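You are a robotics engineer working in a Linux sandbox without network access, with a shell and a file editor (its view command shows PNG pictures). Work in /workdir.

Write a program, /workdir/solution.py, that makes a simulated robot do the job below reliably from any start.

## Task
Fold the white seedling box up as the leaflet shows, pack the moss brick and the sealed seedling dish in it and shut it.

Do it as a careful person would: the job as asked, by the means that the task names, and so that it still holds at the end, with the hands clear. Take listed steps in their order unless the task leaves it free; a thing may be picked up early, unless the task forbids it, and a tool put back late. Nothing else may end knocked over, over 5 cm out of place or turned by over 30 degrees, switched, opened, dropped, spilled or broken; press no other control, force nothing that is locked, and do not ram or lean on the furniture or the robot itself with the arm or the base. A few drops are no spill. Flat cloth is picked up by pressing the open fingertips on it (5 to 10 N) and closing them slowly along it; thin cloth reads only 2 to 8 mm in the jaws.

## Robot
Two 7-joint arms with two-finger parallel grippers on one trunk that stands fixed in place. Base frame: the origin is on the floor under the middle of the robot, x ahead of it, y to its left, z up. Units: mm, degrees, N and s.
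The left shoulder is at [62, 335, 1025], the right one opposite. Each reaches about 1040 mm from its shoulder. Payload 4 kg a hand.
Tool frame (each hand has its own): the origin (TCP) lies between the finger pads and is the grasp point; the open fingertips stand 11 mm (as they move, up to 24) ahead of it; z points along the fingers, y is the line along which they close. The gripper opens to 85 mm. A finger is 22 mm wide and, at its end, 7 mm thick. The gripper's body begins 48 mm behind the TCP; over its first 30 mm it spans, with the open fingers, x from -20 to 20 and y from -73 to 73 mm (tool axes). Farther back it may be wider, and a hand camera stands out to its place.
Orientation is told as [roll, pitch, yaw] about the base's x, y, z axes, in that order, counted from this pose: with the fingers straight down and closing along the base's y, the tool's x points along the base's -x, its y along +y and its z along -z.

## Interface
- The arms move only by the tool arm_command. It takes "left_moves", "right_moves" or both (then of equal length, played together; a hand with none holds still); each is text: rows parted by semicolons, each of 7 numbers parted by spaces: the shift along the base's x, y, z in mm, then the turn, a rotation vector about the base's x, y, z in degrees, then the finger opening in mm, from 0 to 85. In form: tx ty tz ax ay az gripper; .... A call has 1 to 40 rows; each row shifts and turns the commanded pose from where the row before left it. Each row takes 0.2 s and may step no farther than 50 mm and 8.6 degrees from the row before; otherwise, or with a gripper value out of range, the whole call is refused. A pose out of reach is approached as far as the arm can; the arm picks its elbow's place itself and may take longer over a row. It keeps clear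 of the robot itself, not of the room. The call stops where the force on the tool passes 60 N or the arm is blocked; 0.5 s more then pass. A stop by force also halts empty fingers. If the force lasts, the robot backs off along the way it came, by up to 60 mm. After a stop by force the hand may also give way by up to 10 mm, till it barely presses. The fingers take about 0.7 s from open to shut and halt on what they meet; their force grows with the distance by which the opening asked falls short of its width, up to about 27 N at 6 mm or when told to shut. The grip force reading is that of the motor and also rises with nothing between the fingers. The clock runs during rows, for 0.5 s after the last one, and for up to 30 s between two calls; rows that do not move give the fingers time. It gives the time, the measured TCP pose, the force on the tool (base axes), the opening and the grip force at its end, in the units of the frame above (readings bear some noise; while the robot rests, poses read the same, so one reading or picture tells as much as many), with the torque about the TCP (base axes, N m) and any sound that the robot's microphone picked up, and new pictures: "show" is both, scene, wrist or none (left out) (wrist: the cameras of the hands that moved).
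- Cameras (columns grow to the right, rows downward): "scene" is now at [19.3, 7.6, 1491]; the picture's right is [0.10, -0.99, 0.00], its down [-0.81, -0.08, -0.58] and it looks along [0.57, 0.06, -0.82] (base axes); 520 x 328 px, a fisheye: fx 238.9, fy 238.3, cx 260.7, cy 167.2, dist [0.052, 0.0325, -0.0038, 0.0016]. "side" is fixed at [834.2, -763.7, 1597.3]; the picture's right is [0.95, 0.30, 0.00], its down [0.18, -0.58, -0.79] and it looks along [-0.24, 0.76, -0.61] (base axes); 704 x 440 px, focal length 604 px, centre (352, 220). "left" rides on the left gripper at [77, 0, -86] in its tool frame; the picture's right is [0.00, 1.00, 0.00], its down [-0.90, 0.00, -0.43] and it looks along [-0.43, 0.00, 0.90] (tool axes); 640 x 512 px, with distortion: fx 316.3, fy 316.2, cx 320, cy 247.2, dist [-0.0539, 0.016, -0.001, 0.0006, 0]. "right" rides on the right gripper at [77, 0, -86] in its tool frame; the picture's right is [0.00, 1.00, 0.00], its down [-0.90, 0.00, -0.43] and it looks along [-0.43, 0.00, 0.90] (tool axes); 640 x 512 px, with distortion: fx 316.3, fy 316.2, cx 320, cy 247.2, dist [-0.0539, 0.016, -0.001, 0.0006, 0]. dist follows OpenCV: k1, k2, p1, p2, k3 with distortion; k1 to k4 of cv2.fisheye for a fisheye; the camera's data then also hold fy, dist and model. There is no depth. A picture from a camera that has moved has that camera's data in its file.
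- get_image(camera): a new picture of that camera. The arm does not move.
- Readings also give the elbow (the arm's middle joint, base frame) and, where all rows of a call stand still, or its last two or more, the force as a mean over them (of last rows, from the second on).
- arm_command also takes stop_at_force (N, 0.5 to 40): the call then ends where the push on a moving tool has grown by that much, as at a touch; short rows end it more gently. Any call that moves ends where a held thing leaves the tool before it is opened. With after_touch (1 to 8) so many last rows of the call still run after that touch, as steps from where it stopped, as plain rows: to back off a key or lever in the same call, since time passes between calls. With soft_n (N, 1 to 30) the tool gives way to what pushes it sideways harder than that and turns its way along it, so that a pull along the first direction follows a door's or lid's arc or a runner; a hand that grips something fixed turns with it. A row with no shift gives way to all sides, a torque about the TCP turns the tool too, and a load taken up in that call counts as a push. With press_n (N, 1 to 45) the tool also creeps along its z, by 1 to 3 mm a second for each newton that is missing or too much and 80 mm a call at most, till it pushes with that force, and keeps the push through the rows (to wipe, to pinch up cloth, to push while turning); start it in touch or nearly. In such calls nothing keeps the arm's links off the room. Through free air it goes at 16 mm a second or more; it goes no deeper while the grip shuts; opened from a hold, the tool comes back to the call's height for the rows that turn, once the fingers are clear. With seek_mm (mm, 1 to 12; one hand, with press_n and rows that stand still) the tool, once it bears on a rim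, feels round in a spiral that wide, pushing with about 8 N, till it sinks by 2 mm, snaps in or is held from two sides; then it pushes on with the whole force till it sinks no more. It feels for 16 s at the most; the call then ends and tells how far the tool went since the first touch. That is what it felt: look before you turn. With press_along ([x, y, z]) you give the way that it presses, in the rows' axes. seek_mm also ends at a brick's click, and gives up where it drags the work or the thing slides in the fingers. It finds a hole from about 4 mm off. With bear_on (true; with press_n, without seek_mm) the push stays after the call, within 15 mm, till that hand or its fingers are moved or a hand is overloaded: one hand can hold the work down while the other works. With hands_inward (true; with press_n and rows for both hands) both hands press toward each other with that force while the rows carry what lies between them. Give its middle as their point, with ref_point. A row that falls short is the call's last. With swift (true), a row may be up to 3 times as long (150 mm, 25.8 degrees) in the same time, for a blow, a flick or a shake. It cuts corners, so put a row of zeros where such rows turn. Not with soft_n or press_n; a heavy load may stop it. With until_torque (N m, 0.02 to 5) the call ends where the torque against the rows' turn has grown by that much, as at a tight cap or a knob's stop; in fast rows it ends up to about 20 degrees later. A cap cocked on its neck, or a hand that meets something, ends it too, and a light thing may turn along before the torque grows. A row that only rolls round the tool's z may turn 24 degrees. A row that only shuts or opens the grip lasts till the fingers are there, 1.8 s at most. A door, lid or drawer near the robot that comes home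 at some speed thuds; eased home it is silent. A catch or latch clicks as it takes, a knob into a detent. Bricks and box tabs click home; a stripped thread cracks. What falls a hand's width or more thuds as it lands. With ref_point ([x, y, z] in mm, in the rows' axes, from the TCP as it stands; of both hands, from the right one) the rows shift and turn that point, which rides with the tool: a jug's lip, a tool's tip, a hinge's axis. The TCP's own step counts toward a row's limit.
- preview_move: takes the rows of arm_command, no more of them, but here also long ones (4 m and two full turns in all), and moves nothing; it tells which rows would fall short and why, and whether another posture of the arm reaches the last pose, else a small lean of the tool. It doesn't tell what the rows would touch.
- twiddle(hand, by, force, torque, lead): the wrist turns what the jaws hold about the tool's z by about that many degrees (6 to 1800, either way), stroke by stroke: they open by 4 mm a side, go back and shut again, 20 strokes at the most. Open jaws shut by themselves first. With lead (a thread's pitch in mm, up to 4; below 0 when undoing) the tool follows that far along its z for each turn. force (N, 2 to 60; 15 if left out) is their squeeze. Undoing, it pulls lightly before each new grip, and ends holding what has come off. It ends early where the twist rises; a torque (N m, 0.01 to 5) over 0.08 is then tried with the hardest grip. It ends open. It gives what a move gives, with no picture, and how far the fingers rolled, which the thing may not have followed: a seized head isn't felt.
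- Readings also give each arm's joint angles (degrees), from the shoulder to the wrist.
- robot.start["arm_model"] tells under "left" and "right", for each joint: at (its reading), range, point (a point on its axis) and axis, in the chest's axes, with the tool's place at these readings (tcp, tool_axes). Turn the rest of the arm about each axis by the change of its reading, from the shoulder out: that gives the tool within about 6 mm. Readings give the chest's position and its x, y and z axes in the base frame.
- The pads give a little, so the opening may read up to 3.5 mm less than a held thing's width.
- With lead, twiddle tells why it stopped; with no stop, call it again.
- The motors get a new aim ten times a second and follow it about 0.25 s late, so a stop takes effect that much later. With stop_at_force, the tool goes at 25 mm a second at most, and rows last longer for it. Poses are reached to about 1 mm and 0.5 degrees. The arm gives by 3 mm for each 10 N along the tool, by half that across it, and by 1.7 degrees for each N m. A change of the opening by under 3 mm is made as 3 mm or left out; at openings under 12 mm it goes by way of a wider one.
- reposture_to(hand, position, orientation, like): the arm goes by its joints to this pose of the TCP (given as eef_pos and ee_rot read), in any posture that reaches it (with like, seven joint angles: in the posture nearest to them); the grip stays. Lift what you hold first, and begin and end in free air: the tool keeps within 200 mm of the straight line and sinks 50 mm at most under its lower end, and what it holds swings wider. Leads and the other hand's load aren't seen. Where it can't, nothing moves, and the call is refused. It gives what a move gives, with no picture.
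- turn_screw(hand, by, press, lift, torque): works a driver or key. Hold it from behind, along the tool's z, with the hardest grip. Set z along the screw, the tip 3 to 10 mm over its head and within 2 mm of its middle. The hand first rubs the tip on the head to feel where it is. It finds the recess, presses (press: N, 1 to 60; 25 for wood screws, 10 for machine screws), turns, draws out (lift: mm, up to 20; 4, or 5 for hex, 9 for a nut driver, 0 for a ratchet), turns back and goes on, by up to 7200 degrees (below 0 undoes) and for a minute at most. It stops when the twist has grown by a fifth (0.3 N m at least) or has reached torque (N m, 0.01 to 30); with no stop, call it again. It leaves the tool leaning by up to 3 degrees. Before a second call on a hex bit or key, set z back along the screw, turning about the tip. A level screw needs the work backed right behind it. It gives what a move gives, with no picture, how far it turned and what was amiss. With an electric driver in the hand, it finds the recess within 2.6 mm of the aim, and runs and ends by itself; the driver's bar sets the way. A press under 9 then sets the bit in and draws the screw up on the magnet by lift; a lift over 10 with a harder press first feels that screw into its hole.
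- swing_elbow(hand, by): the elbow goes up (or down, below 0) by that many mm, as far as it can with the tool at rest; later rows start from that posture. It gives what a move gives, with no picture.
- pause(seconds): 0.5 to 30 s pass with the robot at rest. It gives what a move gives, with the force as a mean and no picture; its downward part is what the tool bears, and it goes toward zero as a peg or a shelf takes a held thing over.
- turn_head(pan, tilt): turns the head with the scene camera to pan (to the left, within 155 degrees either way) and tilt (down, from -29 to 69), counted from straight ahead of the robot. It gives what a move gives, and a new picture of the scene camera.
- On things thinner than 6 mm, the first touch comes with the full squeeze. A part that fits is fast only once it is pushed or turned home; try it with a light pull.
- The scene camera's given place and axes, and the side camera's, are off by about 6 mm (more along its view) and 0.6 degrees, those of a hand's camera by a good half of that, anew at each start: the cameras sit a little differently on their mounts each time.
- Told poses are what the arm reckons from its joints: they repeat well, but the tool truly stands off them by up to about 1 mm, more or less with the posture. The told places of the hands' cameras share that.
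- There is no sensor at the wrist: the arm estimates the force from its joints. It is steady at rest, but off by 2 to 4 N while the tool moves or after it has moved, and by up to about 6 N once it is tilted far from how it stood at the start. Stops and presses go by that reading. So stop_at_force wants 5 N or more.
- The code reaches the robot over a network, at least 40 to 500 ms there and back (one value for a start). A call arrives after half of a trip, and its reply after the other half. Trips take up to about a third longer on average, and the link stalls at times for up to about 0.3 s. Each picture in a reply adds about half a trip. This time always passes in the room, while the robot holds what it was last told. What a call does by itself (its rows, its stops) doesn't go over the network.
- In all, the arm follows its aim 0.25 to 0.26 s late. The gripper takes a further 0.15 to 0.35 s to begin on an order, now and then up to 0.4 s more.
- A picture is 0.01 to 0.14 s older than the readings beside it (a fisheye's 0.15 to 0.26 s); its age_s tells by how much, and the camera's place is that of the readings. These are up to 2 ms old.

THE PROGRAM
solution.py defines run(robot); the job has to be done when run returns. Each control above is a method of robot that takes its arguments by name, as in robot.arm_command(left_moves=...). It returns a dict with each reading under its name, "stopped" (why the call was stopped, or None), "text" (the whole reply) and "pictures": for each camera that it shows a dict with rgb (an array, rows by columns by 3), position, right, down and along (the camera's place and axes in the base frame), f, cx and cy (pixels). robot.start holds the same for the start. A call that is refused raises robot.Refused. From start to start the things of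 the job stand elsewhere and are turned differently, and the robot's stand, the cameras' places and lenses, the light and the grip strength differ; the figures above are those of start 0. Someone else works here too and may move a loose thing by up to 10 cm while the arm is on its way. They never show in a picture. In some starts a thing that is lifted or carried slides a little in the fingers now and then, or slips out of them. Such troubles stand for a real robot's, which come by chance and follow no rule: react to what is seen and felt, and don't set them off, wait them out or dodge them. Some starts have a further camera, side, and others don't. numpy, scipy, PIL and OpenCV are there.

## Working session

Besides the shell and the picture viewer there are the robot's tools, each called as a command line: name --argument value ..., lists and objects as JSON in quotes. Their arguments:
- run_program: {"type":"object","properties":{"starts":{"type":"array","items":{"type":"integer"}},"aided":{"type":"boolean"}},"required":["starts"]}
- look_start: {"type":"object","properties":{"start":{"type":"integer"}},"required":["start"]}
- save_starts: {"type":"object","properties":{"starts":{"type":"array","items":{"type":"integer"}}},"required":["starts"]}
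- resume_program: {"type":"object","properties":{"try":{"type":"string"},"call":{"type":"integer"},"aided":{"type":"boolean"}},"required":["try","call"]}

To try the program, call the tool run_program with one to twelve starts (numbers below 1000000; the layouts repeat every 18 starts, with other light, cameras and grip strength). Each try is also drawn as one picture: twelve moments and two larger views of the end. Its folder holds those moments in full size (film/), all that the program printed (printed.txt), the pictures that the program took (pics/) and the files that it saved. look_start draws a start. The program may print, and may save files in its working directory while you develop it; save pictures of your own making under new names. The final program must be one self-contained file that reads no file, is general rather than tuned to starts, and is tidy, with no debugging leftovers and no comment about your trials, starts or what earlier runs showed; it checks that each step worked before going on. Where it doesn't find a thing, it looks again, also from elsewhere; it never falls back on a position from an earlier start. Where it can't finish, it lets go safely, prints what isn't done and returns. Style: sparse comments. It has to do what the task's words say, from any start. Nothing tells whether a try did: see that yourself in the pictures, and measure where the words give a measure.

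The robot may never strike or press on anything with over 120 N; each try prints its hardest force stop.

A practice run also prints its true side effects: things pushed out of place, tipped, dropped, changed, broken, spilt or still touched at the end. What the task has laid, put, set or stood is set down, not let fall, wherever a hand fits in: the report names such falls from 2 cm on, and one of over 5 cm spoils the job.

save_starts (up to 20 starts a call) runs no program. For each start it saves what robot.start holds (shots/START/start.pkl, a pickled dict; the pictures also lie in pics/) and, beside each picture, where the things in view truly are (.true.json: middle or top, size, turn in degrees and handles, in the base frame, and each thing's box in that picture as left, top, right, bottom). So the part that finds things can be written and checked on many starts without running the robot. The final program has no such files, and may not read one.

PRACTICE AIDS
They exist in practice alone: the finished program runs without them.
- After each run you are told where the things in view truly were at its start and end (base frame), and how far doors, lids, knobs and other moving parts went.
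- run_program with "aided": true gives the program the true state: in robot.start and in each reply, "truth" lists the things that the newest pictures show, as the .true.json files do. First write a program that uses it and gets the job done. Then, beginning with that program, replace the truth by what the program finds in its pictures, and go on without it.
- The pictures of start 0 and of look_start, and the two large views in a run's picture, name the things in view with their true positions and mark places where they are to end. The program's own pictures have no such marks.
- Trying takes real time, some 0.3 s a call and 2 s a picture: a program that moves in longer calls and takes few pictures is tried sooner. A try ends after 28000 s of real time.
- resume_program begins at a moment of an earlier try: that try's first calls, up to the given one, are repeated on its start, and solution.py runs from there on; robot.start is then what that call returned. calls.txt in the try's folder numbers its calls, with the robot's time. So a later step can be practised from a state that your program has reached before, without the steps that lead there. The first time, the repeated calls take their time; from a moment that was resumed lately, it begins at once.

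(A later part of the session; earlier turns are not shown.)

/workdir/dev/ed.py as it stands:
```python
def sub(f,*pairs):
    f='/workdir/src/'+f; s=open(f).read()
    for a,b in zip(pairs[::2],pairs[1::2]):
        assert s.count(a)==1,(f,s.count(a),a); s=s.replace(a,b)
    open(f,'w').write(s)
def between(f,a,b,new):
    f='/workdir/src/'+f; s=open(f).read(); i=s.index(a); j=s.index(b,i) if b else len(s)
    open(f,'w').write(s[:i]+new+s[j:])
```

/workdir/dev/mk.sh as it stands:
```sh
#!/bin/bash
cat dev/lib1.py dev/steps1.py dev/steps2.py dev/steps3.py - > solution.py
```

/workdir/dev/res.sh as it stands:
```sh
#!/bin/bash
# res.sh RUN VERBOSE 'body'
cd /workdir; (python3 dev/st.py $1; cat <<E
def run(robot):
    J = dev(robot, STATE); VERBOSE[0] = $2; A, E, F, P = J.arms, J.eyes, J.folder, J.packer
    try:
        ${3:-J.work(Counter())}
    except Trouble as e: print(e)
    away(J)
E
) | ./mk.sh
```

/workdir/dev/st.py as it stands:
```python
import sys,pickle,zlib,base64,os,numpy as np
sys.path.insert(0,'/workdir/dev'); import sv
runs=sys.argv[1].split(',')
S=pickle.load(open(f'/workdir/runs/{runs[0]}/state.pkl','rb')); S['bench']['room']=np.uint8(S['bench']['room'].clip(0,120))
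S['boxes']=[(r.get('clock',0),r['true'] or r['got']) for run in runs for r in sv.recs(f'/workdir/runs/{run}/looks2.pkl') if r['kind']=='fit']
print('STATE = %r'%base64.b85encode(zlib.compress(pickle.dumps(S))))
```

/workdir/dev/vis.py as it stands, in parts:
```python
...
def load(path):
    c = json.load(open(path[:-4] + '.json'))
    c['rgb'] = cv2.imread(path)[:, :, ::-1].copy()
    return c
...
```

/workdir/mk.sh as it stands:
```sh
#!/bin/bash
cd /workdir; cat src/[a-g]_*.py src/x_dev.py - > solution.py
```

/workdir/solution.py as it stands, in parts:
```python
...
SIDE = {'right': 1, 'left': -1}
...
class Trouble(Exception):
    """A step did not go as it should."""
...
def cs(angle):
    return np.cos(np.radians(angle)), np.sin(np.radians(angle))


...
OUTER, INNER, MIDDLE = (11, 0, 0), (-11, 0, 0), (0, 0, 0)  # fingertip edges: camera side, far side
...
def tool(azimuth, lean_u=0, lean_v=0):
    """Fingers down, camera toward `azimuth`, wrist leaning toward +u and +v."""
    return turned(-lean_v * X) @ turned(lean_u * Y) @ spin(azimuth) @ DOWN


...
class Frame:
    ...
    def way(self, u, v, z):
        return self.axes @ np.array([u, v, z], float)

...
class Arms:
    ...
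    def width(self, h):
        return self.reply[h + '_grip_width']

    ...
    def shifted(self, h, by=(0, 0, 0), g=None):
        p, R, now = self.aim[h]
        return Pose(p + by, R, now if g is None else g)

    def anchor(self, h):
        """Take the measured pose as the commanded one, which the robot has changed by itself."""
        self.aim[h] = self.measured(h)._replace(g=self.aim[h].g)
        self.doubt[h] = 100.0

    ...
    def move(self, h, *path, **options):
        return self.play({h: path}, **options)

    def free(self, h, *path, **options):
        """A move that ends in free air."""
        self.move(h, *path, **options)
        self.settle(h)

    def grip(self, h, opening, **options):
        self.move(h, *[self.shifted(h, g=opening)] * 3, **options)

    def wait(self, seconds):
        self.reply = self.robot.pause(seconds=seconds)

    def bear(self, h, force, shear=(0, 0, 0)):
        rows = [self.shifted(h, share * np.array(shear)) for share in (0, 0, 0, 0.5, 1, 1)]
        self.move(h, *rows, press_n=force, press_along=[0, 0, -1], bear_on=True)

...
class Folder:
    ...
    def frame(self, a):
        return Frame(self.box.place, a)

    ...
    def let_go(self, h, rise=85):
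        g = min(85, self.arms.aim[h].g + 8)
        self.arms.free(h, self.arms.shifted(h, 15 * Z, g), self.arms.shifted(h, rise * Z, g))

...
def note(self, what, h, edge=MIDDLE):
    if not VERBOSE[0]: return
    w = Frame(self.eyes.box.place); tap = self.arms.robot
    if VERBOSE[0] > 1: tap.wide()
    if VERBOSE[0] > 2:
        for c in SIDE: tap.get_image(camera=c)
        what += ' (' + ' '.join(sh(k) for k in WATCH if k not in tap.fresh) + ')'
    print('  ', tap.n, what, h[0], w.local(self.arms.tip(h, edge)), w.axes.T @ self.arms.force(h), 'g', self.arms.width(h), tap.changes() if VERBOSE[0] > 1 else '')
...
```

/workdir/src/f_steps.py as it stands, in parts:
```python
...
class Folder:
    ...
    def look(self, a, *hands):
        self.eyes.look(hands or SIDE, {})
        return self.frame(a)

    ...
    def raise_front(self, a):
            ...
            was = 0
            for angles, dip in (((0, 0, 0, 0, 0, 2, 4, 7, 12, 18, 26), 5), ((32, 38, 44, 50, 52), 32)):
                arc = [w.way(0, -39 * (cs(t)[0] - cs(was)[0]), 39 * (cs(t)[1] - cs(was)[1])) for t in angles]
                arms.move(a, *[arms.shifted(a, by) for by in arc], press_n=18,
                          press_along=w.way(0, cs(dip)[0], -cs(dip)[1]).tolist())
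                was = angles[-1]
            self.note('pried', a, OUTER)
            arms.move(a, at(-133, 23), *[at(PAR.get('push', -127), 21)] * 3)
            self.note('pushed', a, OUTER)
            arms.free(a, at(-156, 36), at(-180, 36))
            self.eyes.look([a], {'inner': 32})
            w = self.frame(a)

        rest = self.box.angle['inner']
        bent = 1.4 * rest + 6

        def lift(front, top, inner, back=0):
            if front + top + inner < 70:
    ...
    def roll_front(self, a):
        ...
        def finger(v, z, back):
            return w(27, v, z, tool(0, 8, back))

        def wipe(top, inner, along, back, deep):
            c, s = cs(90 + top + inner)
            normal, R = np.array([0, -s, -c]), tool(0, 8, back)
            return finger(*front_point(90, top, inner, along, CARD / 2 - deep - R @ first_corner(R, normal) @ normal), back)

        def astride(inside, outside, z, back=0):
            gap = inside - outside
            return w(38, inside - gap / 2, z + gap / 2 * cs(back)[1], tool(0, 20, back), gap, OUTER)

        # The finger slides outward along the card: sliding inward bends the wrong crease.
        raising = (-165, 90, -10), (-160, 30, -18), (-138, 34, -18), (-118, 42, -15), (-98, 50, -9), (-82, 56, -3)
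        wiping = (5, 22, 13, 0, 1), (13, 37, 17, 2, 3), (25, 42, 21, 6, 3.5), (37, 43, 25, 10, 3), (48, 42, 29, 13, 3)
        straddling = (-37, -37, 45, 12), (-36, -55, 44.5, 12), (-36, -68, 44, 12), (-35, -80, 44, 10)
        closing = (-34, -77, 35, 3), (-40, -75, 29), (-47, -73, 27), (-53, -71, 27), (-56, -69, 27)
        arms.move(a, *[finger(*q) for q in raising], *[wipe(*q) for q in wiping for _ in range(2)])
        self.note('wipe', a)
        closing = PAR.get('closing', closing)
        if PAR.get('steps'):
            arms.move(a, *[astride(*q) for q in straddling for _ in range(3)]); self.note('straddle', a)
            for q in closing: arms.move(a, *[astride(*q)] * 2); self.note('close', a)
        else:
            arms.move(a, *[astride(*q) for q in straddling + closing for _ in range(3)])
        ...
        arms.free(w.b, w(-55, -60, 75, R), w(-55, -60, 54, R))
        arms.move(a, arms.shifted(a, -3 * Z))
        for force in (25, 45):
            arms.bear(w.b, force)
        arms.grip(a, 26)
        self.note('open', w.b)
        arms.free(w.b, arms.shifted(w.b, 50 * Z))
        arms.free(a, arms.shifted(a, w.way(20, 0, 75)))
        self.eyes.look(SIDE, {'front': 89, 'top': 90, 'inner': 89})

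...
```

resume_program --try "runs/114_start22" --call 27 --aided true

```text
start 22: the program ran to its end; ended at 140 s after 21 calls; force stops 0; side effects: none; picture: runs/120_start22/film.png
truly, at the start (base frame, mm): white seedling box middle [535.0, -4.0, 741.0], turned -8.0 degrees; moss brick middle [497.0, -197.0, 748.0], turned -144.0 degrees; white seedling box inside top [536.0, -2.0, 743.0], turned -8.0 degrees; sealed seedling dish middle [643.0, -217.0, 748.0], turned 85.0 degrees; white seedling box lid middle [559.0, 164.0, 741.0], turned to -0.0 degrees (shut 90.0, open 0.0); white seedling box back wall middle [547.0, 83.0, 741.0], turned to -0.0 degrees (shut 90.0, open 0.0); white seedling box left lid wing middle [463.0, 180.0, 741.0], turned to 0.0 degrees (shut 90.0, open 0.0); white seedling box left back ear middle [441.0, 97.0, 741.0], turned to 0.0 degrees (shut 90.0, open 0.0); white seedling box lid flap middle [569.0, 241.0, 741.0], turned to 0.0 degrees (shut 90.0, open 0.0); white seedling box right lid wing middle [655.0, 153.0, 741.0], turned to 0.0 degrees (shut 90.0, open 0.0); white seedling box right back ear middle [653.0, 67.0, 741.0], turned to 0.0 degrees (shut 90.0, open 0.0); white seedling box left side middle [429.0, 11.0, 741.0], turned to 0.0 degrees (shut 90.0, open 0.0); white seedling box right side middle [641.0, -18.0, 741.0], turned to 0.0 degrees (shut 90.0, open 0.0); box leaflet middle [779.0, 263.0, 873.0], turned -47.0 degrees; white seedling box front wall middle [523.0, -90.0, 741.0], turned to -0.0 degrees (shut 90.0, open 0.0); white seedling box left front ear middle [417.0, -77.0, 741.0], turned to -0.0 degrees (shut 90.0, open 0.0)
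truly, at the end (base frame, mm): white seedling box middle [540.0, 14.0, 741.0], turned -8.0 degrees; moss brick middle [497.0, -197.0, 748.0], turned -144.0 degrees; white seedling box inside top [541.0, 16.0, 743.0], turned -8.0 degrees; sealed seedling dish middle [643.0, -217.0, 748.0], turned 85.0 degrees; white seedling box left side middle [457.0, 26.0, 762.0], turned to 95.6 degrees (shut 90.0, open 0.0); white seedling box right side middle [647.0, -1.0, 742.0], turned to 0.2 degrees (shut 90.0, open 0.0); white seedling box front wall middle [528.0, -72.0, 742.0], turned to 0.1 degrees (shut 90.0, open 0.0); white seedling box back wall middle [553.0, 100.0, 742.0], turned to 0.0 degrees (shut 90.0, open 0.0); white seedling box left front ear middle [428.0, -52.0, 764.0], turned to -43.8 degrees (shut 90.0, open 0.0); white seedling box left back ear middle [452.0, 108.0, 763.0], turned to -43.8 degrees (shut 90.0, open 0.0); white seedling box wall top middle [525.0, -96.0, 742.0], turned to -0.0 degrees (shut 90.0, open 0.0); white seedling box right back ear middle [659.0, 85.0, 742.0], turned to 0.1 degrees (shut 90.0, open 0.0); white seedling box right front ear middle [634.0, -89.0, 742.0], turned to 0.0 degrees (shut 90.0, open 0.0); white seedling box inner wall middle [521.0, -119.0, 742.0], turned to -0.0 degrees (shut 90.0, open 0.0); white seedling box lid middle [565.0, 182.0, 742.0], turned to -0.1 degrees (shut 90.0, open 0.0); white seedling box right lid wing middle [661.0, 170.0, 742.0], turned to 0.0 degrees (shut 90.0, open 0.0)
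truly, parts that move: white seedling box lid turns from 90 (shut) to 0 (open) degrees: -0 at the start, -0.1 to -0 on the way, -0.1 at the end; white seedling box back wall turns from 90 (shut) to 0 (open) degrees: -0 at the start, -0 to 0.2 on the way, 0 at the end; white seedling box left lid wing turns from 90 (shut) to 0 (open) degrees: 0 at the start, 0 to 0 on the way, 0 at the end; white seedling box left back ear turns from 90 (shut) to 0 (open) degrees: 0 at the start, -76.9 to 0.2 on the way, -43.8 at the end; white seedling box lid flap turns from 90 (shut) to 0 (open) degrees: 0 at the start, 0 to 0 on the way, 0 at the end; white seedling box right lid wing turns from 90 (shut) to 0 (open) degrees: 0 at the start, 0 to 0 on the way, 0 at the end; white seedling box right back ear turns from 90 (shut) to 0 (open) degrees: 0 at the start, 0 to 0.1 on the way, 0.1 at the end; white seedling box left side turns from 90 (shut) to 0 (open) degrees: 0 at the start, 0 to 160 on the way, 95.6 at the end
   4 @538,13,-8 
   10 down [-1.  -6.6 34.5] l [-131.1   -0.4   -0.1] [-3.2  2.2  9.2] g 0.0 
   12 pried [ 0.2 -6.1 34. ] l [-112.6   -0.8   29.7] [-10.6   1.1   3.5] g 0.0 @540,14,-8 ls 47
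   16 deepest l [-56.9  -1.5  11.9] [-7.2  2.4 15.9] g 0.0 lbe -77 lfe -77 ls 160
   20 lbe -44 lfe -44 ls 96
```

```bash
cd /workdir && dev/res.sh 114_start22 2 "a = J.planner.role('front'); F.raise_front(a); F.roll_front(J.planner.role('roll'))" && python3 -m py_compile solution.py && echo ok
```

```text
ok
```

resume_program --try "runs/114_start22" --call 112 --aided true

```text
start 22: the program ran to its end; ended at 384 s after 44 calls; force stops 0; side effects: seedling box is still touched; seedling box front is still touched; seedling box inner is still touched; picture: runs/121_start22/film.png
truly, at the start (base frame, mm): white seedling box middle [535.0, -4.0, 741.0], turned -8.0 degrees; moss brick middle [497.0, -197.0, 748.0], turned -144.0 degrees; white seedling box inside top [536.0, -2.0, 743.0], turned -8.0 degrees; sealed seedling dish middle [643.0, -217.0, 748.0], turned 85.0 degrees; white seedling box lid middle [559.0, 164.0, 741.0], turned to -0.0 degrees (shut 90.0, open 0.0); white seedling box back wall middle [547.0, 83.0, 741.0], turned to -0.0 degrees (shut 90.0, open 0.0); white seedling box left lid wing middle [463.0, 180.0, 741.0], turned to 0.0 degrees (shut 90.0, open 0.0); white seedling box left back ear middle [441.0, 97.0, 741.0], turned to 0.0 degrees (shut 90.0, open 0.0); white seedling box lid flap middle [569.0, 241.0, 741.0], turned to 0.0 degrees (shut 90.0, open 0.0); white seedling box right lid wing middle [655.0, 153.0, 741.0], turned to 0.0 degrees (shut 90.0, open 0.0); white seedling box right back ear middle [653.0, 67.0, 741.0], turned to 0.0 degrees (shut 90.0, open 0.0); white seedling box left side middle [429.0, 11.0, 741.0], turned to 0.0 degrees (shut 90.0, open 0.0); white seedling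 box right side middle [641.0, -18.0, 741.0], turned to 0.0 degrees (shut 90.0, open 0.0); box leaflet middle [779.0, 263.0, 873.0], turned -47.0 degrees; white seedling box front wall middle [523.0, -90.0, 741.0], turned to -0.0 degrees (shut 90.0, open 0.0); white seedling box left front ear middle [417.0, -77.0, 741.0], turned to -0.0 degrees (shut 90.0, open 0.0)
truly, at the end (base frame, mm): white seedling box middle [496.0, 26.0, 742.0], turned -40.0 degrees; moss brick middle [497.0, -197.0, 748.0], turned -144.0 degrees; white seedling box inside top [497.0, 28.0, 744.0], turned -40.0 degrees; sealed seedling dish middle [643.0, -217.0, 748.0], turned 85.0 degrees; white seedling box wall top middle [455.0, -22.0, 788.0], turned to 21.0 degrees (shut 90.0, open 0.0); white seedling box inner wall middle [460.0, -16.0, 772.0], turned to 137.0 degrees (shut 90.0, open 0.0); white seedling box right front ear middle [501.0, -60.0, 763.0], turned to 90.2 degrees (shut 90.0, open 0.0); white seedling box front wall middle [454.0, -24.0, 764.0], turned to 90.8 degrees (shut 90.0, open 0.0); white seedling box left back ear middle [491.0, 116.0, 761.0], turned to 87.2 degrees (shut 90.0, open 0.0); white seedling box back wall middle [553.0, 93.0, 741.0], turned to 1.1 degrees (shut 90.0, open 0.0); white seedling box left side middle [431.0, 82.0, 763.0], turned to 92.1 degrees (shut 90.0, open 0.0); white seedling box right side middle [562.0, -29.0, 763.0], turned to 92.0 degrees (shut 90.0, open 0.0); white seedling box right back ear middle [586.0, 35.0, 761.0], turned to 86.8 degrees (shut 90.0, open 0.0); white seedling box left front ear middle [410.0, 17.0, 763.0], turned to 90.2 degrees (shut 90.0, open 0.0); white seedling box lid middle [606.0, 155.0,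 742.0], turned to -0.1 degrees (shut 90.0, open 0.0); white seedling box left lid wing middle [534.0, 220.0, 742.0], turned to 0.0 degrees (shut 90.0, open 0.0)
truly, parts that move: white seedling box lid turns from 90 (shut) to 0 (open) degrees: -0 at the start, -0.1 to -0 on the way, -0.1 at the end; white seedling box back wall turns from 90 (shut) to 0 (open) degrees: -0 at the start, -0 to 1.1 on the way, 1.1 at the end; white seedling box left lid wing turns from 90 (shut) to 0 (open) degrees: 0 at the start, 0 to 0 on the way, 0 at the end; white seedling box left back ear turns from 90 (shut) to 0 (open) degrees: 0 at the start, 0 to 87.2 on the way, 87.2 at the end; white seedling box lid flap turns from 90 (shut) to 0 (open) degrees: 0 at the start, 0 to 0 on the way, 0 at the end; white seedling box right lid wing turns from 90 (shut) to 0 (open) degrees: 0 at the start, 0 to 0 on the way, 0 at the end; white seedling box right back ear turns from 90 (shut) to 0 (open) degrees: 0 at the start, 0 to 86.8 on the way, 86.8 at the end; white seedling box left side turns from 90 (shut) to 0 (open) degrees: 0 at the start, 0 to 92.2 on the way, 92.1 at the end
   4 @495,31,-40 lbe 87 lfe 87 ls 92 rbe 87 rfe 87 rs 92
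   11 down r [  -1.1 -152.5   -0.5] [ 0.7 -5.9  5.6] g 0.0 
   14 pried r [  -0.9 -136.3   31.5] [  0.8 -10.9   8. ] g 0.0 INN 43 TOP 13
   16 pushed r [   0.3 -123.4   18.7] [ 0.2 -3.4  1.2] g 0.0 FRO 7 INN 56
   18 FRO 1 INN 26 TOP 2
   23 FRO 35
   33 wipe r [ 26.1 -32.   50.9] [ 1.2 -2.7  2.8] g 0.0 @496,29,-40 FRO 91 INN 68 lfe 91 rfe 90 TOP 22
   35 straddle r [ 27.3 -61.8  32.9] [0.2 1.7 3.5] g 14.4 INN 137 TOP 15
   38 lifted r [ 27.6 -62.8  32.9] [ 1.4  1.  -3.3] g 12.8 TOP 20
   40 lifted r [ 27.6 -63.2  32.9] [ 2.2  2.1 -9.6] g 12.5 
   42 lifted r [ 27.1 -63.7  34.6] [  2.3   2.7 -12.7] g 12.5 @496,27,-40 
   43 squeezed r [ 27.1 -63.7  34.6] [  2.3   2.7 -12.7] g 12.5 
the front wall is not between the fingers
```

```bash
cd /workdir && sed -n '144,150p' runs/121_start22/calls.txt | cut -c1-160; cat > tmp/body1.txt <<'E'
a='right'; w=F.frame(a); A.anchor(a)
        def astride(inside, outside, z, back=0):
            gap = inside - outside
            return w(38, inside - gap / 2, z + gap / 2 * cs(back)[1], tool(0, 20, back), gap, OUTER)
        F.note('begin', a, OUTER)
        for q in ((-52, -72, 27), (-50, -72, 21), (-49, -72, 15)):
            A.move(a, *[astride(*q)] * 3); F.note('deep', a, OUTER)
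        for g in (16, 12, 0):
            A.move(a, *[w(38, -63.5, 15, tool(0, 20), g, OUTER)] * 4); F.note('shut', a, OUTER)
        F.let_go(w.b, 70); R = tool(90, -20)
        A.free(w.b, w(-55, -60, 75, R), w(-55, -60, 54, R)); A.move(a, A.shifted(a, -3 * Z))
        for force in (25, 45): A.bear(w.b, force); F.note('press', w.b)
        A.grip(a, 26); F.note('open', w.b)
        A.free(w.b, A.shifted(w.b, 50 * Z)); A.free(a, A.shifted(a, w.way(20, 0, 75))); F.note('end', a)
E
dev/res.sh 114_start22,121_start22 2 "$(cat tmp/body1.txt)" && python3 -m py_compile solution.py && echo ok
```

```text
144 367.0 s arm_command
145 367.2 s get_image
146 374.0 s arm_command
147 374.2 s get_image
148 376.0 s arm_command
149 377.3 s arm_command
150 377.4 s get_image
ok
```

resume_program --try "runs/121_start22" --call 147 --aided true

```text
start 22: the program ran to its end; ended at 403 s after 27 calls; force stops 0; side effects: seedling box front is still touched; seedling box inner is still touched; picture: runs/122_start22/film.png
truly, at the start (base frame, mm): white seedling box middle [535.0, -4.0, 741.0], turned -8.0 degrees; moss brick middle [497.0, -197.0, 748.0], turned -144.0 degrees; white seedling box inside top [536.0, -2.0, 743.0], turned -8.0 degrees; sealed seedling dish middle [643.0, -217.0, 748.0], turned 85.0 degrees; white seedling box lid middle [559.0, 164.0, 741.0], turned to -0.0 degrees (shut 90.0, open 0.0); white seedling box back wall middle [547.0, 83.0, 741.0], turned to -0.0 degrees (shut 90.0, open 0.0); white seedling box left lid wing middle [463.0, 180.0, 741.0], turned to 0.0 degrees (shut 90.0, open 0.0); white seedling box left back ear middle [441.0, 97.0, 741.0], turned to 0.0 degrees (shut 90.0, open 0.0); white seedling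 box lid flap middle [569.0, 241.0, 741.0], turned to 0.0 degrees (shut 90.0, open 0.0); white seedling box right lid wing middle [655.0, 153.0, 741.0], turned to 0.0 degrees (shut 90.0, open 0.0); white seedling box right back ear middle [653.0, 67.0, 741.0], turned to 0.0 degrees (shut 90.0, open 0.0); white seedling box left side middle [429.0, 11.0, 741.0], turned to 0.0 degrees (shut 90.0, open 0.0); white seedling box right side middle [641.0, -18.0, 741.0], turned to 0.0 degrees (shut 90.0, open 0.0); box leaflet middle [779.0, 263.0, 873.0], turned -47.0 degrees; white seedling box front wall middle [523.0, -90.0, 741.0], turned to -0.0 degrees (shut 90.0, open 0.0); white seedling box left front ear middle [417.0, -77.0, 741.0], turned to -0.0 degrees (shut 90.0, open 0.0)
truly, at the end (base frame, mm): white seedling box middle [509.0, 1.0, 795.0], turned -35.0 degrees; moss brick middle [497.0, -197.0, 748.0], turned -144.0 degrees; sealed seedling dish middle [643.0, -217.0, 748.0], turned 85.0 degrees; white seedling box right front ear middle [514.0, -76.0, 840.0], turned to 89.5 degrees (shut 90.0, open 0.0); white seedling box wall top middle [461.0, -39.0, 844.0], turned to 47.3 degrees (shut 90.0, open 0.0); white seedling box inner wall middle [472.0, -32.0, 829.0], turned to 101.6 degrees (shut 90.0, open 0.0); white seedling box left front ear middle [421.0, -10.0, 802.0], turned to 89.5 degrees (shut 90.0, open 0.0); white seedling box front wall middle [464.0, -46.0, 822.0], turned to 86.0 degrees (shut 90.0, open 0.0); white seedling box left side middle [439.0, 54.0, 787.0], turned to 92.1 degrees (shut 90.0, open 0.0); white seedling box right side middle [572.0, -40.0, 841.0], turned to 92.1 degrees (shut 90.0, open 0.0); white seedling box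 left back ear middle [496.0, 92.0, 786.0], turned to 87.0 degrees (shut 90.0, open 0.0); white seedling box right back ear middle [593.0, 23.0, 825.0], turned to 86.6 degrees (shut 90.0, open 0.0); white seedling box back wall middle [562.0, 70.0, 785.0], turned to 2.0 degrees (shut 90.0, open 0.0); white seedling box left lid wing middle [537.0, 191.0, 749.0], turned to 0.4 degrees (shut 90.0, open 0.0); white seedling box lid middle [611.0, 136.0, 780.0], turned to 1.7 degrees (shut 90.0, open 0.0); white seedling box right lid wing middle [688.0, 84.0, 810.0], turned to 0.0 degrees (shut 90.0, open 0.0)
truly, parts that move: white seedling box lid turns from 90 (shut) to 0 (open) degrees: -0 at the start, -0.1 to 1.7 on the way, 1.7 at the end; white seedling box back wall turns from 90 (shut) to 0 (open) degrees: -0 at the start, -0.5 to 2 on the way, 2 at the end; white seedling box left lid wing turns from 90 (shut) to 0 (open) degrees: 0 at the start, 0 to 0.4 on the way, 0.4 at the end; white seedling box left back ear turns from 90 (shut) to 0 (open) degrees: 0 at the start, 0 to 87.2 on the way, 87 at the end; white seedling box lid flap turns from 90 (shut) to 0 (open) degrees: 0 at the start, 0 to 0 on the way, 0 at the end; white seedling box right lid wing turns from 90 (shut) to 0 (open) degrees: 0 at the start, 0 to 0 on the way, 0 at the end; white seedling box right back ear turns from 90 (shut) to 0 (open) degrees: 0 at the start, 0 to 86.8 on the way, 86.6 at the end; white seedling box left side turns from 90 (shut) to 0 (open) degrees: 0 at the start, 0 to 92.2 on the way, 92.1 at the end
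   2 begin r [ 35.8 -60.7  29.1] [0.2 1.6 3.5] g 14.4 @497,28,-40 FRO 90 INN 137 lbe 87 lfe 90 ls 92 rbe 87 rfe 90 rs 92 TOP 15
   4 deep r [ 37.1 -62.   27.9] [-0.9  1.7  5.1] g 19.8 INN 134
   6 deep r [ 38.5 -60.8  20.5] [-0.1  2.3  3.8] g 23.7 
   8 deep r [ 38.1 -60.3  15.4] [0.4 2.  4.7] g 23.7 INN 138
   10 shut r [ 38.2 -60.2  14.9] [0.6 7.3 1.5] g 18.9 TOP 21
   12 shut r [ 38.5 -62.4  14.6] [0.5 4.1 2.9] g 15.4 @496,26,-40 INN 131 TOP 34
   14 shut r [ 38.3 -65.3  13.7] [0.9 0.1 3.3] g 9.6 INN 124 TOP 54
   19 press l [-55.  -60.7  46.8] [-10.3  -0.4  24.2] g 0.0 INN 120 TOP 59
   21 press l [-54.7 -60.7  46.4] [-16.6   0.   44. ] g 0.0 TOP 61
   23 open l [-54.3 -60.9  45.5] [-14.9   1.7  43.3] g 0.0 INN 92 TOP 71
   26 end r [ 49.7 -64.   91.4] [ 0.2 -0.2 -0.3] g 26.2 @512,-2,-35 BAC 2 FRO 86 INN 102 TOP 48
```

```bash
cd /workdir && grep -H -E "wipe|straddle|squeezed|open|click|lifted" runs/10[5-9]_*/printed.txt runs/11[0-6]_*/printed.txt | cut -c6-150 | head -70
```

```text
105_start22/printed.txt:   23 wipe r [ 26.8 -69.6  65.5] [ 0.5 -2.1  0.2] g 0.0 BAC 5 FRO 89 INN 23 lfe 89 rfe 90 TOP 5
105_start22/printed.txt:   25 wipe r [ 27.1 -59.8  64.6] [ -0.8 -11.4   5.5] g 0.0 FRO 92 INN 32 lfe 99 rfe 120 TOP 16
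105_start22/printed.txt:   27 wipe r [ 27.4 -46.9  60.9] [-0.2 -5.7  4.3] g 0.0 BAC 0 INN 39 lfe 103 rfe 124 TOP 22
105_start22/printed.txt:   29 wipe r [ 27.7 -39.8  58.3] [ 1.3 -6.8  7. ] g 0.0 INN 44 lfe 107 ls 71 TOP 28
105_start22/printed.txt:   31 wipe r [ 27.7 -35.8  56.4] [ -0.4 -12.   14.9] g 0.0 INN 47 lfe 110 rfe 152
105_start22/printed.txt:   36 straddle r [ 28.  -42.9  55.6] [-0.5  0.3  7.6] g 19.2 INN 59 ls 75 rfe 115
105_start22/printed.txt:   38 straddle r [ 27.9 -48.5  55.8] [0.5 0.8 7. ] g 32.6 rfe 113
105_start22/printed.txt:   40 straddle r [ 27.9 -54.3  56. ] [-0.8  1.1  6.4] g 45.1 
105_start22/printed.txt:   42 straddle r [ 26.8 -49.4  48.8] [-1.9  5.  11.9] g 44.5 FRO 88 INN 68 lfe 105 TOP 24
105_start22/printed.txt:   44 straddle r [ 26.6 -50.2  45.4] [-2.8  3.6 22.4] g 38.4 FRO 92 INN 76 lfe 110 ls 78 TOP 19
105_start22/printed.txt:   46 straddle r [ 27.8 -52.4  46.9] [-1.4  0.3 30.7] g 30.4 
105_start22/printed.txt:   48 straddle r [ 28.4 -54.8  48.4] [-0.3 -0.8 31.8] g 20.8 ls 80 TOP 24
105_start22/printed.txt:   50 straddle r [ 28.7 -57.3  49.3] [-0.2 -2.4 33.7] g 15.4 
105_start22/printed.txt:   52 squeezed r [ 28.7 -58.   50.1] [ 0.1 -5.3 33.8] g 0.0 INN 39 lfe 116 TOP 52
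108_start33/printed.txt:   114 wipe r [ 27.9 -69.9  67.3] [ 2.1 -1.7 -1.7] g 0.0 FRO 86 INN 26 lfe 89 rfe 89 TOP 5
108_start33/printed.txt:   116 wipe r [ 26.4 -57.2  64.6] [ 0.6 -3.3  0.1] g 0.0 @541,120,-85 FRO 91 INN 35 TOP 10
108_start33/printed.txt:   118 wipe r [ 25.9 -47.4  62.4] [ 0.6 -3.2  1. ] g 0.0 INN 44 lfe 94 rfe 94 TOP 16
108_start33/printed.txt:   120 wipe r [ 26.  -39.   58.5] [ 1.7 -2.5  2. ] g 0.0 INN 48 lfe 96 rfe 96 TOP 26
108_start33/printed.txt:   122 wipe r [ 25.8 -37.3  57.1] [  3.6 -11.7  11.7] g 0.0 
108_start33/printed.txt:   125 straddle r [ 26.7 -44.4  53.9] [ 0.9 -1.5  0.7] g 18.9 INN 58 lfe 90 rfe 90 TOP 32
108_start33/printed.txt:   127 straddle r [ 26.8 -50.3  54.9] [2.3 0.  0.8] g 32.4 
108_start33/printed.txt:   129 straddle r [ 26.8 -56.5  55.3] [ 2.3 -0.3  1.8] g 45.6 
108_start33/printed.txt:   131 straddle r [ 26.8 -54.5  44.3] [ 0.6 -0.3  5.1] g 43.2 INN 68 TOP 39
108_start33/printed.txt:   133 straddle r [ 27.4 -55.9  36.8] [-0.3 -0.2  2. ] g 35.1 INN 79 TOP 44
108_start33/printed.txt:   135 straddle r [ 27.5 -58.1  33.1] [-0.1  1.7  1.5] g 26.5 FRO 85 INN 92
108_start33/printed.txt:   138 straddle r [ 28.1 -60.3  33.1] [1.3 0.9 2.8] g 19.2 INN 112 TOP 35
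108_start33/printed.txt:   140 straddle r [ 27.9 -60.9  32.8] [1.9 2.4 1.5] g 13.2 FRO 90 INN 127 TOP 32
108_start33/printed.txt:   142 squeezed r [ 27.9 -61.4  32.7] [2.6 2.7 0.5] g 10.8 INN 131 TOP 35
108_start33/printed.txt:  !! 150 heard: click, click
108_start33/printed.txt:   151 open l [-55.8 -57.5  43.6] [-6.7 -4.8 43.7] g 0.0 INN 91 TOP 90
109_start33/printed.txt:   14 wipe () r [ 27.7 -70.5  67. ] [ 1.8  0.3 -2.2] g 0.0 FRO 85 INN 26 TOP 5
109_start33/printed.txt:   18 wipe () r [ 27.2 -57.8  64.3] [ 2.  -4.  -1.9] g 0.0 FRO 91 INN 34 lfe 90 rfe 90 TOP 10
109_start33/printed.txt:   22 wipe () r [ 26.3 -49.   61.2] [ 1.  -5.   2.1] g 0.0 INN 45 lfe 94 rfe 94 TOP 16
109_start33/printed.txt:   26 wipe () r [ 26.3 -40.8  57.7] [ 2.4 -4.5  2. ] g 0.0 INN 48 lfe 96 rfe 96 TOP 26
109_start33/printed.txt:   30 wipe () r [ 25.6 -38.3  56.3] [  4.3 -12.1   9.6] g 0.0 TOP 29
110_start33/printed.txt:   12 wipe r [ 27.7 -70.7  67.1] [ 0.6 -1.7 -3.2] g 0.0 FRO 86 INN 26 TOP 5
110_start33/printed.txt:   14 wipe r [ 27.1 -57.5  64.4] [ 1.5 -4.  -2.4] g 0.0 FRO 91 INN 35 lfe 91 rfe 90 TOP 10
110_start33/printed.txt:   16 wipe r [ 26.3 -49.3  61.9] [ 1.4 -4.5  1.2] g 0.0 INN 44 lfe 98 rfe 108 TOP 15
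110_start33/printed.txt:   18 wipe r [ 26.4 -40.8  58.5] [ 0.7 -3.5  3.1] g 0.0 INN 47 rfe 111 TOP 25
110_start33/printed.txt:   20 wipe r [ 26.  -34.6  52.1] [ 0.5 -3.8  3.6] g 0.0 TOP 37
110_start33/printed.txt:   23 straddle r [ 27.6 -44.4  53.7] [ 0.6 -1.4  1.2] g 18.9 INN 53 lfe 94 rfe 92 TOP 39
110_start33/printed.txt:   25 straddle r [ 27.5 -50.9  54.7] [ 2.  -1.4  2. ] g 31.6 
110_start33/printed.txt:   27 straddle r [ 28.  -57.6  55.1] [ 2.7 -0.7  1.4] g 44.8 
110_start33/printed.txt:   29 straddle r [ 27.5 -55.4  44.1] [1.1 1.  3.3] g 42.4 INN 56 TOP 50
110_start33/printed.txt:   31 straddle r [ 27.9 -56.5  35.4] [4.  2.  3.4] g 35.6 INN 64 ls 85 rfe 90 TOP 58
110_start33/printed.txt:   33 straddle r [ 28.  -57.7  33. ] [-0.7  4.7  2.3] g 26.7 FRO 86 INN 70 lfe 89 TOP 63
110_start33/printed.txt:   35 straddle r [ 28.  -60.8  33. ] [-1.   3.1  1.7] g 18.9 INN 88 TOP 60
110_start33/printed.txt:   37 straddle r [ 28.  -62.   32.9] [-1.4  2.6  0.9] g 14.3 FRO 88 INN 101 TOP 58
110_start33/printed.txt:   39 squeezed r [ 27.9 -63.4  32.9] [-1.3  2.6  1.2] g 9.2 FRO 91 INN 121 ls 87
110_start33/printed.txt:  !! 47 heard: click, click
110_start33/printed.txt:   48 open l [-54.3 -58.7  43.1] [-7.2 -5.2 44.4] g 0.0 INN 91 TOP 90
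111_start33/printed.txt:   16 wipe r [ 26.8 -30.9  50.5] [ 2.1 -2.3  1.4] g 0.0 FRO 91 INN 50 lfe 95 rfe 95 TOP 39
111_start33/printed.txt:   22 straddle r [ 27.8 -53.5  41.5] [ 3.5 -0.6  1.7] g 42.4 INN 58 lfe 90 rfe 90 TOP 51
111_start33/printed.txt:   25 straddle r [ 27.7 -57.9  30.9] [2.7 1.1 2.2] g 27.3 FRO 85 INN 65 TOP 73
111_start33/printed.txt:   30 squeezed r [ 28.2 -62.5  30.8] [ 2.8 -3.3  3.3] g 9.2 FRO 91 INN 119 TOP 61
111_start33/printed.txt:  !! 35 heard: click, click
111_start33/printed.txt:   37 open l [-54.7 -55.9  43.1] [-7.  -5.9 43. ] g 0.0 @543,120,-86 INN 89 TOP 92
112_start33/printed.txt:   16 wipe r [ 26.8 -37.   52.7] [ 1.3 -2.9  1.6] g 0.0 FRO 91 INN 48 lfe 96 rfe 96 TOP 37
112_start33/printed.txt:   22 straddle r [ 27.6 -58.5  44.6] [ 2.6 -0.3  2.6] g 42.1 INN 53 lfe 90 rfe 90 TOP 53
112_start33/printed.txt:   25 straddle r [ 28.1 -61.7  33.6] [0.5 2.1 0. ] g 26.5 FRO 85 INN 63 TOP 76
112_start33/printed.txt:   29 squeezed r [ 28.  -63.   35.1] [ 1.2  3.  -1.4] g 9.2 FRO 90 INN 114 TOP 66
112_start33/printed.txt:  !! 34 heard: click, click
112_start33/printed.txt:   36 open l [-54.5 -61.2  43. ] [-6.4 -5.8 42.7] g 0.0 @541,119,-86 INN 88 TOP 92
113_start33/printed.txt:   11 wipe r [ 26.6 -32.9  52.3] [-0.1 -2.1  0.1] g 0.0 FRO 91 INN 48 lfe 95 rfe 95 TOP 38
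113_start33/printed.txt:   19 straddle r [ 28.3 -56.4  24.4] [0.6 3.9 1.4] g 30.0 FRO 87 INN 53 lfe 89 rfe 90 TOP 88
113_start33/printed.txt:   23 squeezed r [ 28.6 -61.   23.9] [ 1.4  4.7 -0.3] g 15.7 INN 82 TOP 82
113_start33/printed.txt:   25 lifted r [ 28.4 -63.   25.2] [-0.8  3.2 -3.8] g 9.2 FRO 90 INN 110 TOP 70
113_start33/printed.txt:  !! 30 heard: click, click
113_start33/printed.txt:   32 open l [-53.7 -58.6  43.3] [-6.2 -5.5 43. ] g 0.0 INN 87 TOP 92
114_start22/printed.txt:lifted
```

```bash
cd /workdir && python3 - <<'E'
import json
T=json.load(open('shots/4/pics/000_side.true.json')) if __import__('os').path.exists('shots/4/pics/000_side.true.json') else None
import glob
print(glob.glob('shots/4/*'), glob.glob('shots/4/pics/*')[:9])
import pickle
S=pickle.load(open('shots/4/start.pkl','rb'))
for f in glob.glob('shots/4/pics/*scene*.true.json'):
    for t in json.load(open(f)):
        if any(k in t['name'] for k in ('wall top','inner wall','front wall')): print(t)
E
```

```text
['shots/4/start.pkl', 'shots/4/pics'] ['shots/4/pics/000_scene.png', 'shots/4/pics/000_left.json', 'shots/4/pics/000_left.png', 'shots/4/pics/000_side.true.json', 'shots/4/pics/000_scene.json', 'shots/4/pics/000_scene.true.json', 'shots/4/pics/000_right.true.json', 'shots/4/pics/000_right.png', 'shots/4/pics/000_left.true.json']Traceback (most recent call last):
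  File "<stdin>", line 9, in <module>
  File "<stdin>", line 9, in <genexpr>
TypeError: string indices must be integers, not 'str'
```

```bash
cd /workdir && python3 - <<'E'
import sys; sys.path.insert(0,'dev')
from ed import *
between('f_steps.py',"        closing = (-34, -77, 35, 3)","        self.eyes.look(SIDE, {'front': 89",'''        closing = (-34, -77, 35, 3), (-40, -75, 29), (-46, -73, 23), (-50, -72, 16), (-55, -71, 15)
        arms.move(a, *[finger(*q) for q in raising], *[wipe(*q) for q in wiping for _ in range(2)])
        self.note('wipe', a)
        arms.move(a, *[astride(*q) for q in straddling + closing for _ in range(3)])
        self.note('straddle', a)
        arms.grip(a, 0)
        for _ in range(3):
            if 12 < arms.width(a) < 26:  # the tabs have caught on the floor
                arms.move(a, *[arms.shifted(a, 3 * Z)] * 3)
                self.note("lifted", a)
        self.note('squeezed', a)
        if not 6 < arms.width(a) < 12:
            raise Trouble('the front wall is not between the fingers')
        self.let_go(w.b, 70)
        R = tool(90, -20)
        arms.free(w.b, w(-55, -62, 75, R), w(-55, -62, 54, R))
        for h, force in ((w.b, 25), (w.b, 45), (a, 30)):
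            arms.bear(h, force)
            self.note('press', h)
        arms.grip(a, 36)
        self.note('open', w.b)
        arms.free(a, arms.shifted(a, w.way(15, 0, 40)), arms.shifted(a, w.way(35, 0, 95)))
        arms.free(w.b, arms.shifted(w.b, 60 * Z))
''')
sub('f_steps.py',"""            self.note('pushed', a, OUTER)
""","""            arms.wait(3)
            self.note('pushed', a, OUTER)
""")
E
sed -n '/def roll_front/,/def raise_back/p' src/f_steps.py | tail -12; dev/res.sh 114_start22 2 "a = J.planner.role('front'); F.raise_front(a); F.roll_front(J.planner.role('roll'))" && python3 -m py_compile solution.py && echo ok
```

```text
        R = tool(90, -20)
        arms.free(w.b, w(-55, -62, 75, R), w(-55, -62, 54, R))
        for h, force in ((w.b, 25), (w.b, 45), (a, 30)):
            arms.bear(h, force)
            self.note('press', h)
        arms.grip(a, 36)
        self.note('open', w.b)
        arms.free(a, arms.shifted(a, w.way(15, 0, 40)), arms.shifted(a, w.way(35, 0, 95)))
        arms.free(w.b, arms.shifted(w.b, 60 * Z))
        self.eyes.look(SIDE, {'front': 89, 'top': 90, 'inner': 89})

    def raise_back(self, a):
ok
```

resume_program --try "runs/114_start22" --call 112 --aided true

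```text
start 22: the program ran to its end; ended at 403 s after 55 calls; force stops 0; side effects: none; picture: runs/123_start22/film.png
truly, at the start (base frame, mm): white seedling box middle [535.0, -4.0, 741.0], turned -8.0 degrees; moss brick middle [497.0, -197.0, 748.0], turned -144.0 degrees; white seedling box inside top [536.0, -2.0, 743.0], turned -8.0 degrees; sealed seedling dish middle [643.0, -217.0, 748.0], turned 85.0 degrees; white seedling box lid middle [559.0, 164.0, 741.0], turned to -0.0 degrees (shut 90.0, open 0.0); white seedling box back wall middle [547.0, 83.0, 741.0], turned to -0.0 degrees (shut 90.0, open 0.0); white seedling box left lid wing middle [463.0, 180.0, 741.0], turned to 0.0 degrees (shut 90.0, open 0.0); white seedling box left back ear middle [441.0, 97.0, 741.0], turned to 0.0 degrees (shut 90.0, open 0.0); white seedling box lid flap middle [569.0, 241.0, 741.0], turned to 0.0 degrees (shut 90.0, open 0.0); white seedling box right lid wing middle [655.0, 153.0, 741.0], turned to 0.0 degrees (shut 90.0, open 0.0); white seedling box right back ear middle [653.0, 67.0, 741.0], turned to 0.0 degrees (shut 90.0, open 0.0); white seedling box left side middle [429.0, 11.0, 741.0], turned to 0.0 degrees (shut 90.0, open 0.0); white seedling box right side middle [641.0, -18.0, 741.0], turned to 0.0 degrees (shut 90.0, open 0.0); box leaflet middle [779.0, 263.0, 873.0], turned -47.0 degrees; white seedling box front wall middle [523.0, -90.0, 741.0], turned to -0.0 degrees (shut 90.0, open 0.0); white seedling box left front ear middle [417.0, -77.0, 741.0], turned to -0.0 degrees (shut 90.0, open 0.0)
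truly, at the end (base frame, mm): white seedling box middle [502.0, 34.0, 742.0], turned -40.0 degrees; moss brick middle [497.0, -197.0, 748.0], turned -144.0 degrees; white seedling box inside top [503.0, 35.0, 743.0], turned -40.0 degrees; sealed seedling dish middle [643.0, -217.0, 748.0], turned 85.0 degrees; white seedling box left front ear middle [415.0, 23.0, 761.0], turned to 88.4 degrees (shut 90.0, open 0.0); white seedling box inner wall middle [456.0, -21.0, 785.0], turned to 76.4 degrees (shut 90.0, open 0.0); white seedling box wall top middle [443.0, -36.0, 778.0], turned to 39.3 degrees (shut 90.0, open 0.0); white seedling box right front ear middle [507.0, -54.0, 761.0], turned to 88.4 degrees (shut 90.0, open 0.0); white seedling box front wall middle [451.0, -27.0, 758.0], turned to 52.5 degrees (shut 90.0, open 0.0); white seedling box left side middle [437.0, 89.0, 762.0], turned to 92.1 degrees (shut 90.0, open 0.0); white seedling box right side middle [568.0, -22.0, 762.0], turned to 92.1 degrees (shut 90.0, open 0.0); white seedling box left back ear middle [496.0, 123.0, 761.0], turned to 87.1 degrees (shut 90.0, open 0.0); white seedling box right back ear middle [591.0, 43.0, 761.0], turned to 86.7 degrees (shut 90.0, open 0.0); white seedling box back wall middle [558.0, 100.0, 742.0], turned to -0.0 degrees (shut 90.0, open 0.0); white seedling box left lid wing middle [539.0, 228.0, 742.0], turned to 0.0 degrees (shut 90.0, open 0.0); white seedling box lid middle [611.0, 163.0, 742.0], turned to -0.0 degrees (shut 90.0, open 0.0)
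truly, parts that move: white seedling box lid turns from 90 (shut) to 0 (open) degrees: -0 at the start, -0.1 to 0.1 on the way, -0 at the end; white seedling box back wall turns from 90 (shut) to 0 (open) degrees: -0 at the start, -0.4 to 0.3 on the way, -0 at the end; white seedling box left lid wing turns from 90 (shut) to 0 (open) degrees: 0 at the start, 0 to 0 on the way, 0 at the end; white seedling box left back ear turns from 90 (shut) to 0 (open) degrees: 0 at the start, 0 to 87.2 on the way, 87.1 at the end; white seedling box lid flap turns from 90 (shut) to 0 (open) degrees: 0 at the start, 0 to 0 on the way, 0 at the end; white seedling box right lid wing turns from 90 (shut) to 0 (open) degrees: 0 at the start, 0 to 0 on the way, 0 at the end; white seedling box right back ear turns from 90 (shut) to 0 (open) degrees: 0 at the start, 0 to 86.8 on the way, 86.7 at the end; white seedling box left side turns from 90 (shut) to 0 (open) degrees: 0 at the start, 0 to 92.2 on the way, 92.1 at the end
   4 @495,31,-40 lbe 87 lfe 87 ls 92 rbe 87 rfe 87 rs 92
   11 down r [  -0.9 -152.4   -0.5] [ 0.5 -6.4  6. ] g 0.0 
   14 pried r [  -0.8 -136.5   31.3] [  0.5 -11.8   9.8] g 0.0 INN 43 TOP 12
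   17 pushed r [   0.5 -122.8   18.6] [ 0.3 -2.9  1.7] g 0.0 FRO 6 INN 59
   19 FRO 1 INN 31 TOP 2
   24 FRO 35
   32 @496,29,-40 
   34 wipe r [ 26.9 -32.1  50.2] [ 1.  -2.7  3.5] g 0.0 FRO 91 INN 77 lfe 90 rfe 90 TOP 15
   36 straddle r [ 27.5 -59.6  21.2] [-1.6  4.3  5.8] g 19.2 INN 139
   39 lifted r [ 27.6 -63.8  20.8] [ 1.1 -1.3 -3. ] g 10.2 INN 126 TOP 49
   40 squeezed r [ 27.6 -63.8  20.8] [ 1.1 -1.3 -3. ] g 10.2 
   44 press l [-54.1 -61.7  46.7] [-9.4  1.  24.7] g 0.0 @498,29,-40 INN 122 TOP 58
   46 press l [-53.6 -61.9  46.3] [-15.8   1.6  45.1] g 0.0 
   48 press r [ 28.8 -63.1  19.8] [  1.9 -10.3  29.4] g 9.3 INN 113 TOP 67
   50 open l [-52.9 -61.8  45.6] [-14.    1.4  42.7] g 0.0 INN 105 TOP 71
   54 @502,34,-40 FRO 52 INN 76 TOP 39 | ERR the box is not as expected | off [-6.3 -4.1  0.5] | {'FRO': (89, 52), 'TOP': (90, 39), 'INN': (89, 76)}
```

```bash
cd /workdir && cat > tmp/body1.txt <<'E'
a='right'; w=F.frame(a); A.anchor(a); A.aim[a]=A.aim[a]._replace(g=0)
        F.let_go(w.b, 70); R = tool(90, -20, 22)
        A.free(w.b, w(-55, -62, 75, R), w(-55, -62, 54, R))
        for h, force in ((w.b, 25), (w.b, 45), (a, 20), (a, 35)): A.bear(h, force); F.note('press', h)
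        A.grip(a, 36); F.note('open', w.b)
        A.free(a, A.shifted(a, w.way(15, 0, 40)), A.shifted(a, w.way(35, 0, 95)))
        A.free(w.b, A.shifted(w.b, 50 * Z));  F.note('end', a)
E
dev/res.sh 114_start22,123_start22 2 "$(cat tmp/body1.txt)" && python3 -m py_compile solution.py && echo ok
```

```text
ok
```

resume_program --try "runs/123_start22" --call 152 --aided true

```text
start 22: the program ran to its end; ended at 404 s after 17 calls; force stops 0; side effects: none; picture: runs/124_start22/film.png
truly, at the start (base frame, mm): white seedling box middle [535.0, -4.0, 741.0], turned -8.0 degrees; moss brick middle [497.0, -197.0, 748.0], turned -144.0 degrees; white seedling box inside top [536.0, -2.0, 743.0], turned -8.0 degrees; sealed seedling dish middle [643.0, -217.0, 748.0], turned 85.0 degrees; white seedling box lid middle [559.0, 164.0, 741.0], turned to -0.0 degrees (shut 90.0, open 0.0); white seedling box back wall middle [547.0, 83.0, 741.0], turned to -0.0 degrees (shut 90.0, open 0.0); white seedling box left lid wing middle [463.0, 180.0, 741.0], turned to 0.0 degrees (shut 90.0, open 0.0); white seedling box left back ear middle [441.0, 97.0, 741.0], turned to 0.0 degrees (shut 90.0, open 0.0); white seedling box lid flap middle [569.0, 241.0, 741.0], turned to 0.0 degrees (shut 90.0, open 0.0); white seedling box right lid wing middle [655.0, 153.0, 741.0], turned to 0.0 degrees (shut 90.0, open 0.0); white seedling box right back ear middle [653.0, 67.0, 741.0], turned to 0.0 degrees (shut 90.0, open 0.0); white seedling box left side middle [429.0, 11.0, 741.0], turned to 0.0 degrees (shut 90.0, open 0.0); white seedling box right side middle [641.0, -18.0, 741.0], turned to 0.0 degrees (shut 90.0, open 0.0); box leaflet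 middle [779.0, 263.0, 873.0], turned -47.0 degrees; white seedling box front wall middle [523.0, -90.0, 741.0], turned to -0.0 degrees (shut 90.0, open 0.0); white seedling box left front ear middle [417.0, -77.0, 741.0], turned to -0.0 degrees (shut 90.0, open 0.0)
truly, at the end (base frame, mm): white seedling box middle [498.0, 27.0, 742.0], turned -39.0 degrees; moss brick middle [497.0, -197.0, 748.0], turned -144.0 degrees; white seedling box inside top [499.0, 29.0, 743.0], turned -39.0 degrees; sealed seedling dish middle [643.0, -217.0, 748.0], turned 85.0 degrees; white seedling box left front ear middle [411.0, 16.0, 761.0], turned to 88.4 degrees (shut 90.0, open 0.0); white seedling box inner wall middle [452.0, -28.0, 785.0], turned to 76.4 degrees (shut 90.0, open 0.0); white seedling box left side middle [431.0, 82.0, 762.0], turned to 92.1 degrees (shut 90.0, open 0.0); white seedling box right front ear middle [504.0, -60.0, 761.0], turned to 88.4 degrees (shut 90.0, open 0.0); white seedling box wall top middle [440.0, -43.0, 778.0], turned to 39.6 degrees (shut 90.0, open 0.0); white seedling box front wall middle [447.0, -34.0, 758.0], turned to 52.5 degrees (shut 90.0, open 0.0); white seedling box right side middle [564.0, -27.0, 762.0], turned to 92.1 degrees (shut 90.0, open 0.0); white seedling box left back ear middle [490.0, 117.0, 761.0], turned to 87.2 degrees (shut 90.0, open 0.0); white seedling box right back ear middle [587.0, 38.0, 761.0], turned to 86.8 degrees (shut 90.0, open 0.0); white seedling box back wall middle [553.0, 95.0, 742.0], turned to -0.1 degrees (shut 90.0, open 0.0); white seedling box left lid wing middle [531.0, 222.0, 742.0], turned to 0.0 degrees (shut 90.0, open 0.0); white seedling box lid middle [605.0, 158.0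, 741.0], turned to 0.1 degrees (shut 90.0, open 0.0)
truly, parts that move: white seedling box lid turns from 90 (shut) to 0 (open) degrees: -0 at the start, -0.1 to 0.1 on the way, 0.1 at the end; white seedling box back wall turns from 90 (shut) to 0 (open) degrees: -0 at the start, -0.6 to 0.3 on the way, -0.1 at the end; white seedling box left lid wing turns from 90 (shut) to 0 (open) degrees: 0 at the start, 0 to 0 on the way, 0 at the end; white seedling box left back ear turns from 90 (shut) to 0 (open) degrees: 0 at the start, 0 to 87.2 on the way, 87.2 at the end; white seedling box lid flap turns from 90 (shut) to 0 (open) degrees: 0 at the start, 0 to 0 on the way, 0 at the end; white seedling box right lid wing turns from 90 (shut) to 0 (open) degrees: 0 at the start, 0 to 0 on the way, 0 at the end; white seedling box right back ear turns from 90 (shut) to 0 (open) degrees: 0 at the start, 0 to 86.8 on the way, 86.8 at the end; white seedling box left side turns from 90 (shut) to 0 (open) degrees: 0 at the start, 0 to 92.2 on the way, 92.1 at the end
   5 press l [-54.8 -63.5  48.4] [-6.4 -1.3 25.1] g 0.0 @498,29,-40 FRO 91 INN 122 lbe 87 lfe 90 ls 92 rbe 87 rfe 90 rs 92 TOP 58
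   7 press l [-54.7 -64.   48.3] [-11.9   1.5  46. ] g 0.0 
   9 press r [ 27.2 -61.5  20.3] [ 1.1 -7.1 19.8] g 9.3 INN 119 TOP 61
   11 press r [ 27.3 -61.2  19.5] [  1.8 -10.9  34.8] g 9.3 INN 111 TOP 69
   13 open l [-53.9 -63.2  46.9] [-10.4   1.6  44. ] g 0.0 INN 106 TOP 72
   16 end r [ 62.8 -60.9  95. ] [-0.  -0.6  1. ] g 35.8 @498,27,-39 FRO 52 INN 76 TOP 40
```

```bash
cd /workdir && cat > tmp/body1.txt <<'E'
a='right'; w=F.frame(a); A.anchor(a); A.aim[a]=A.aim[a]._replace(g=0)
        def N(t, h):
            F.note(t, h); print('      ', *['%.1f' % A.robot.T[k]['now'] for k in ('front', 'top', 'inner')], A.reply['right_gripper_force'])
        F.let_go(w.b, 70); R = tool(90, -20, 22)
        A.free(w.b, w(-55, -62, 75, R), w(-55, -62, 54, R))
        for h, force in ((w.b, 25), (w.b, 45)): A.bear(h, force)
        N('press', w.b); A.robot.get_image(camera='left')
        A.grip(a, 13); N('13', a); A.robot.get_image(camera='left')
        A.grip(a, 0); N('0', a); A.robot.get_image(camera='left')
        A.bear(a, 35); N('35', a); A.robot.get_image(camera='left')
        A.grip(a, 14); A.move(a, *[w(38, -63, 30, tool(0, 20), 14, OUTER)] * 3); N('up', a)
        A.grip(a, 0); N('0', a)
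        A.bear(a, 35); N('35', a); A.robot.get_image(camera='left')
E
dev/res.sh 114_start22,123_start22 2 "$(cat tmp/body1.txt)" && python3 -m py_compile solution.py && echo ok
```

```text
ok
```

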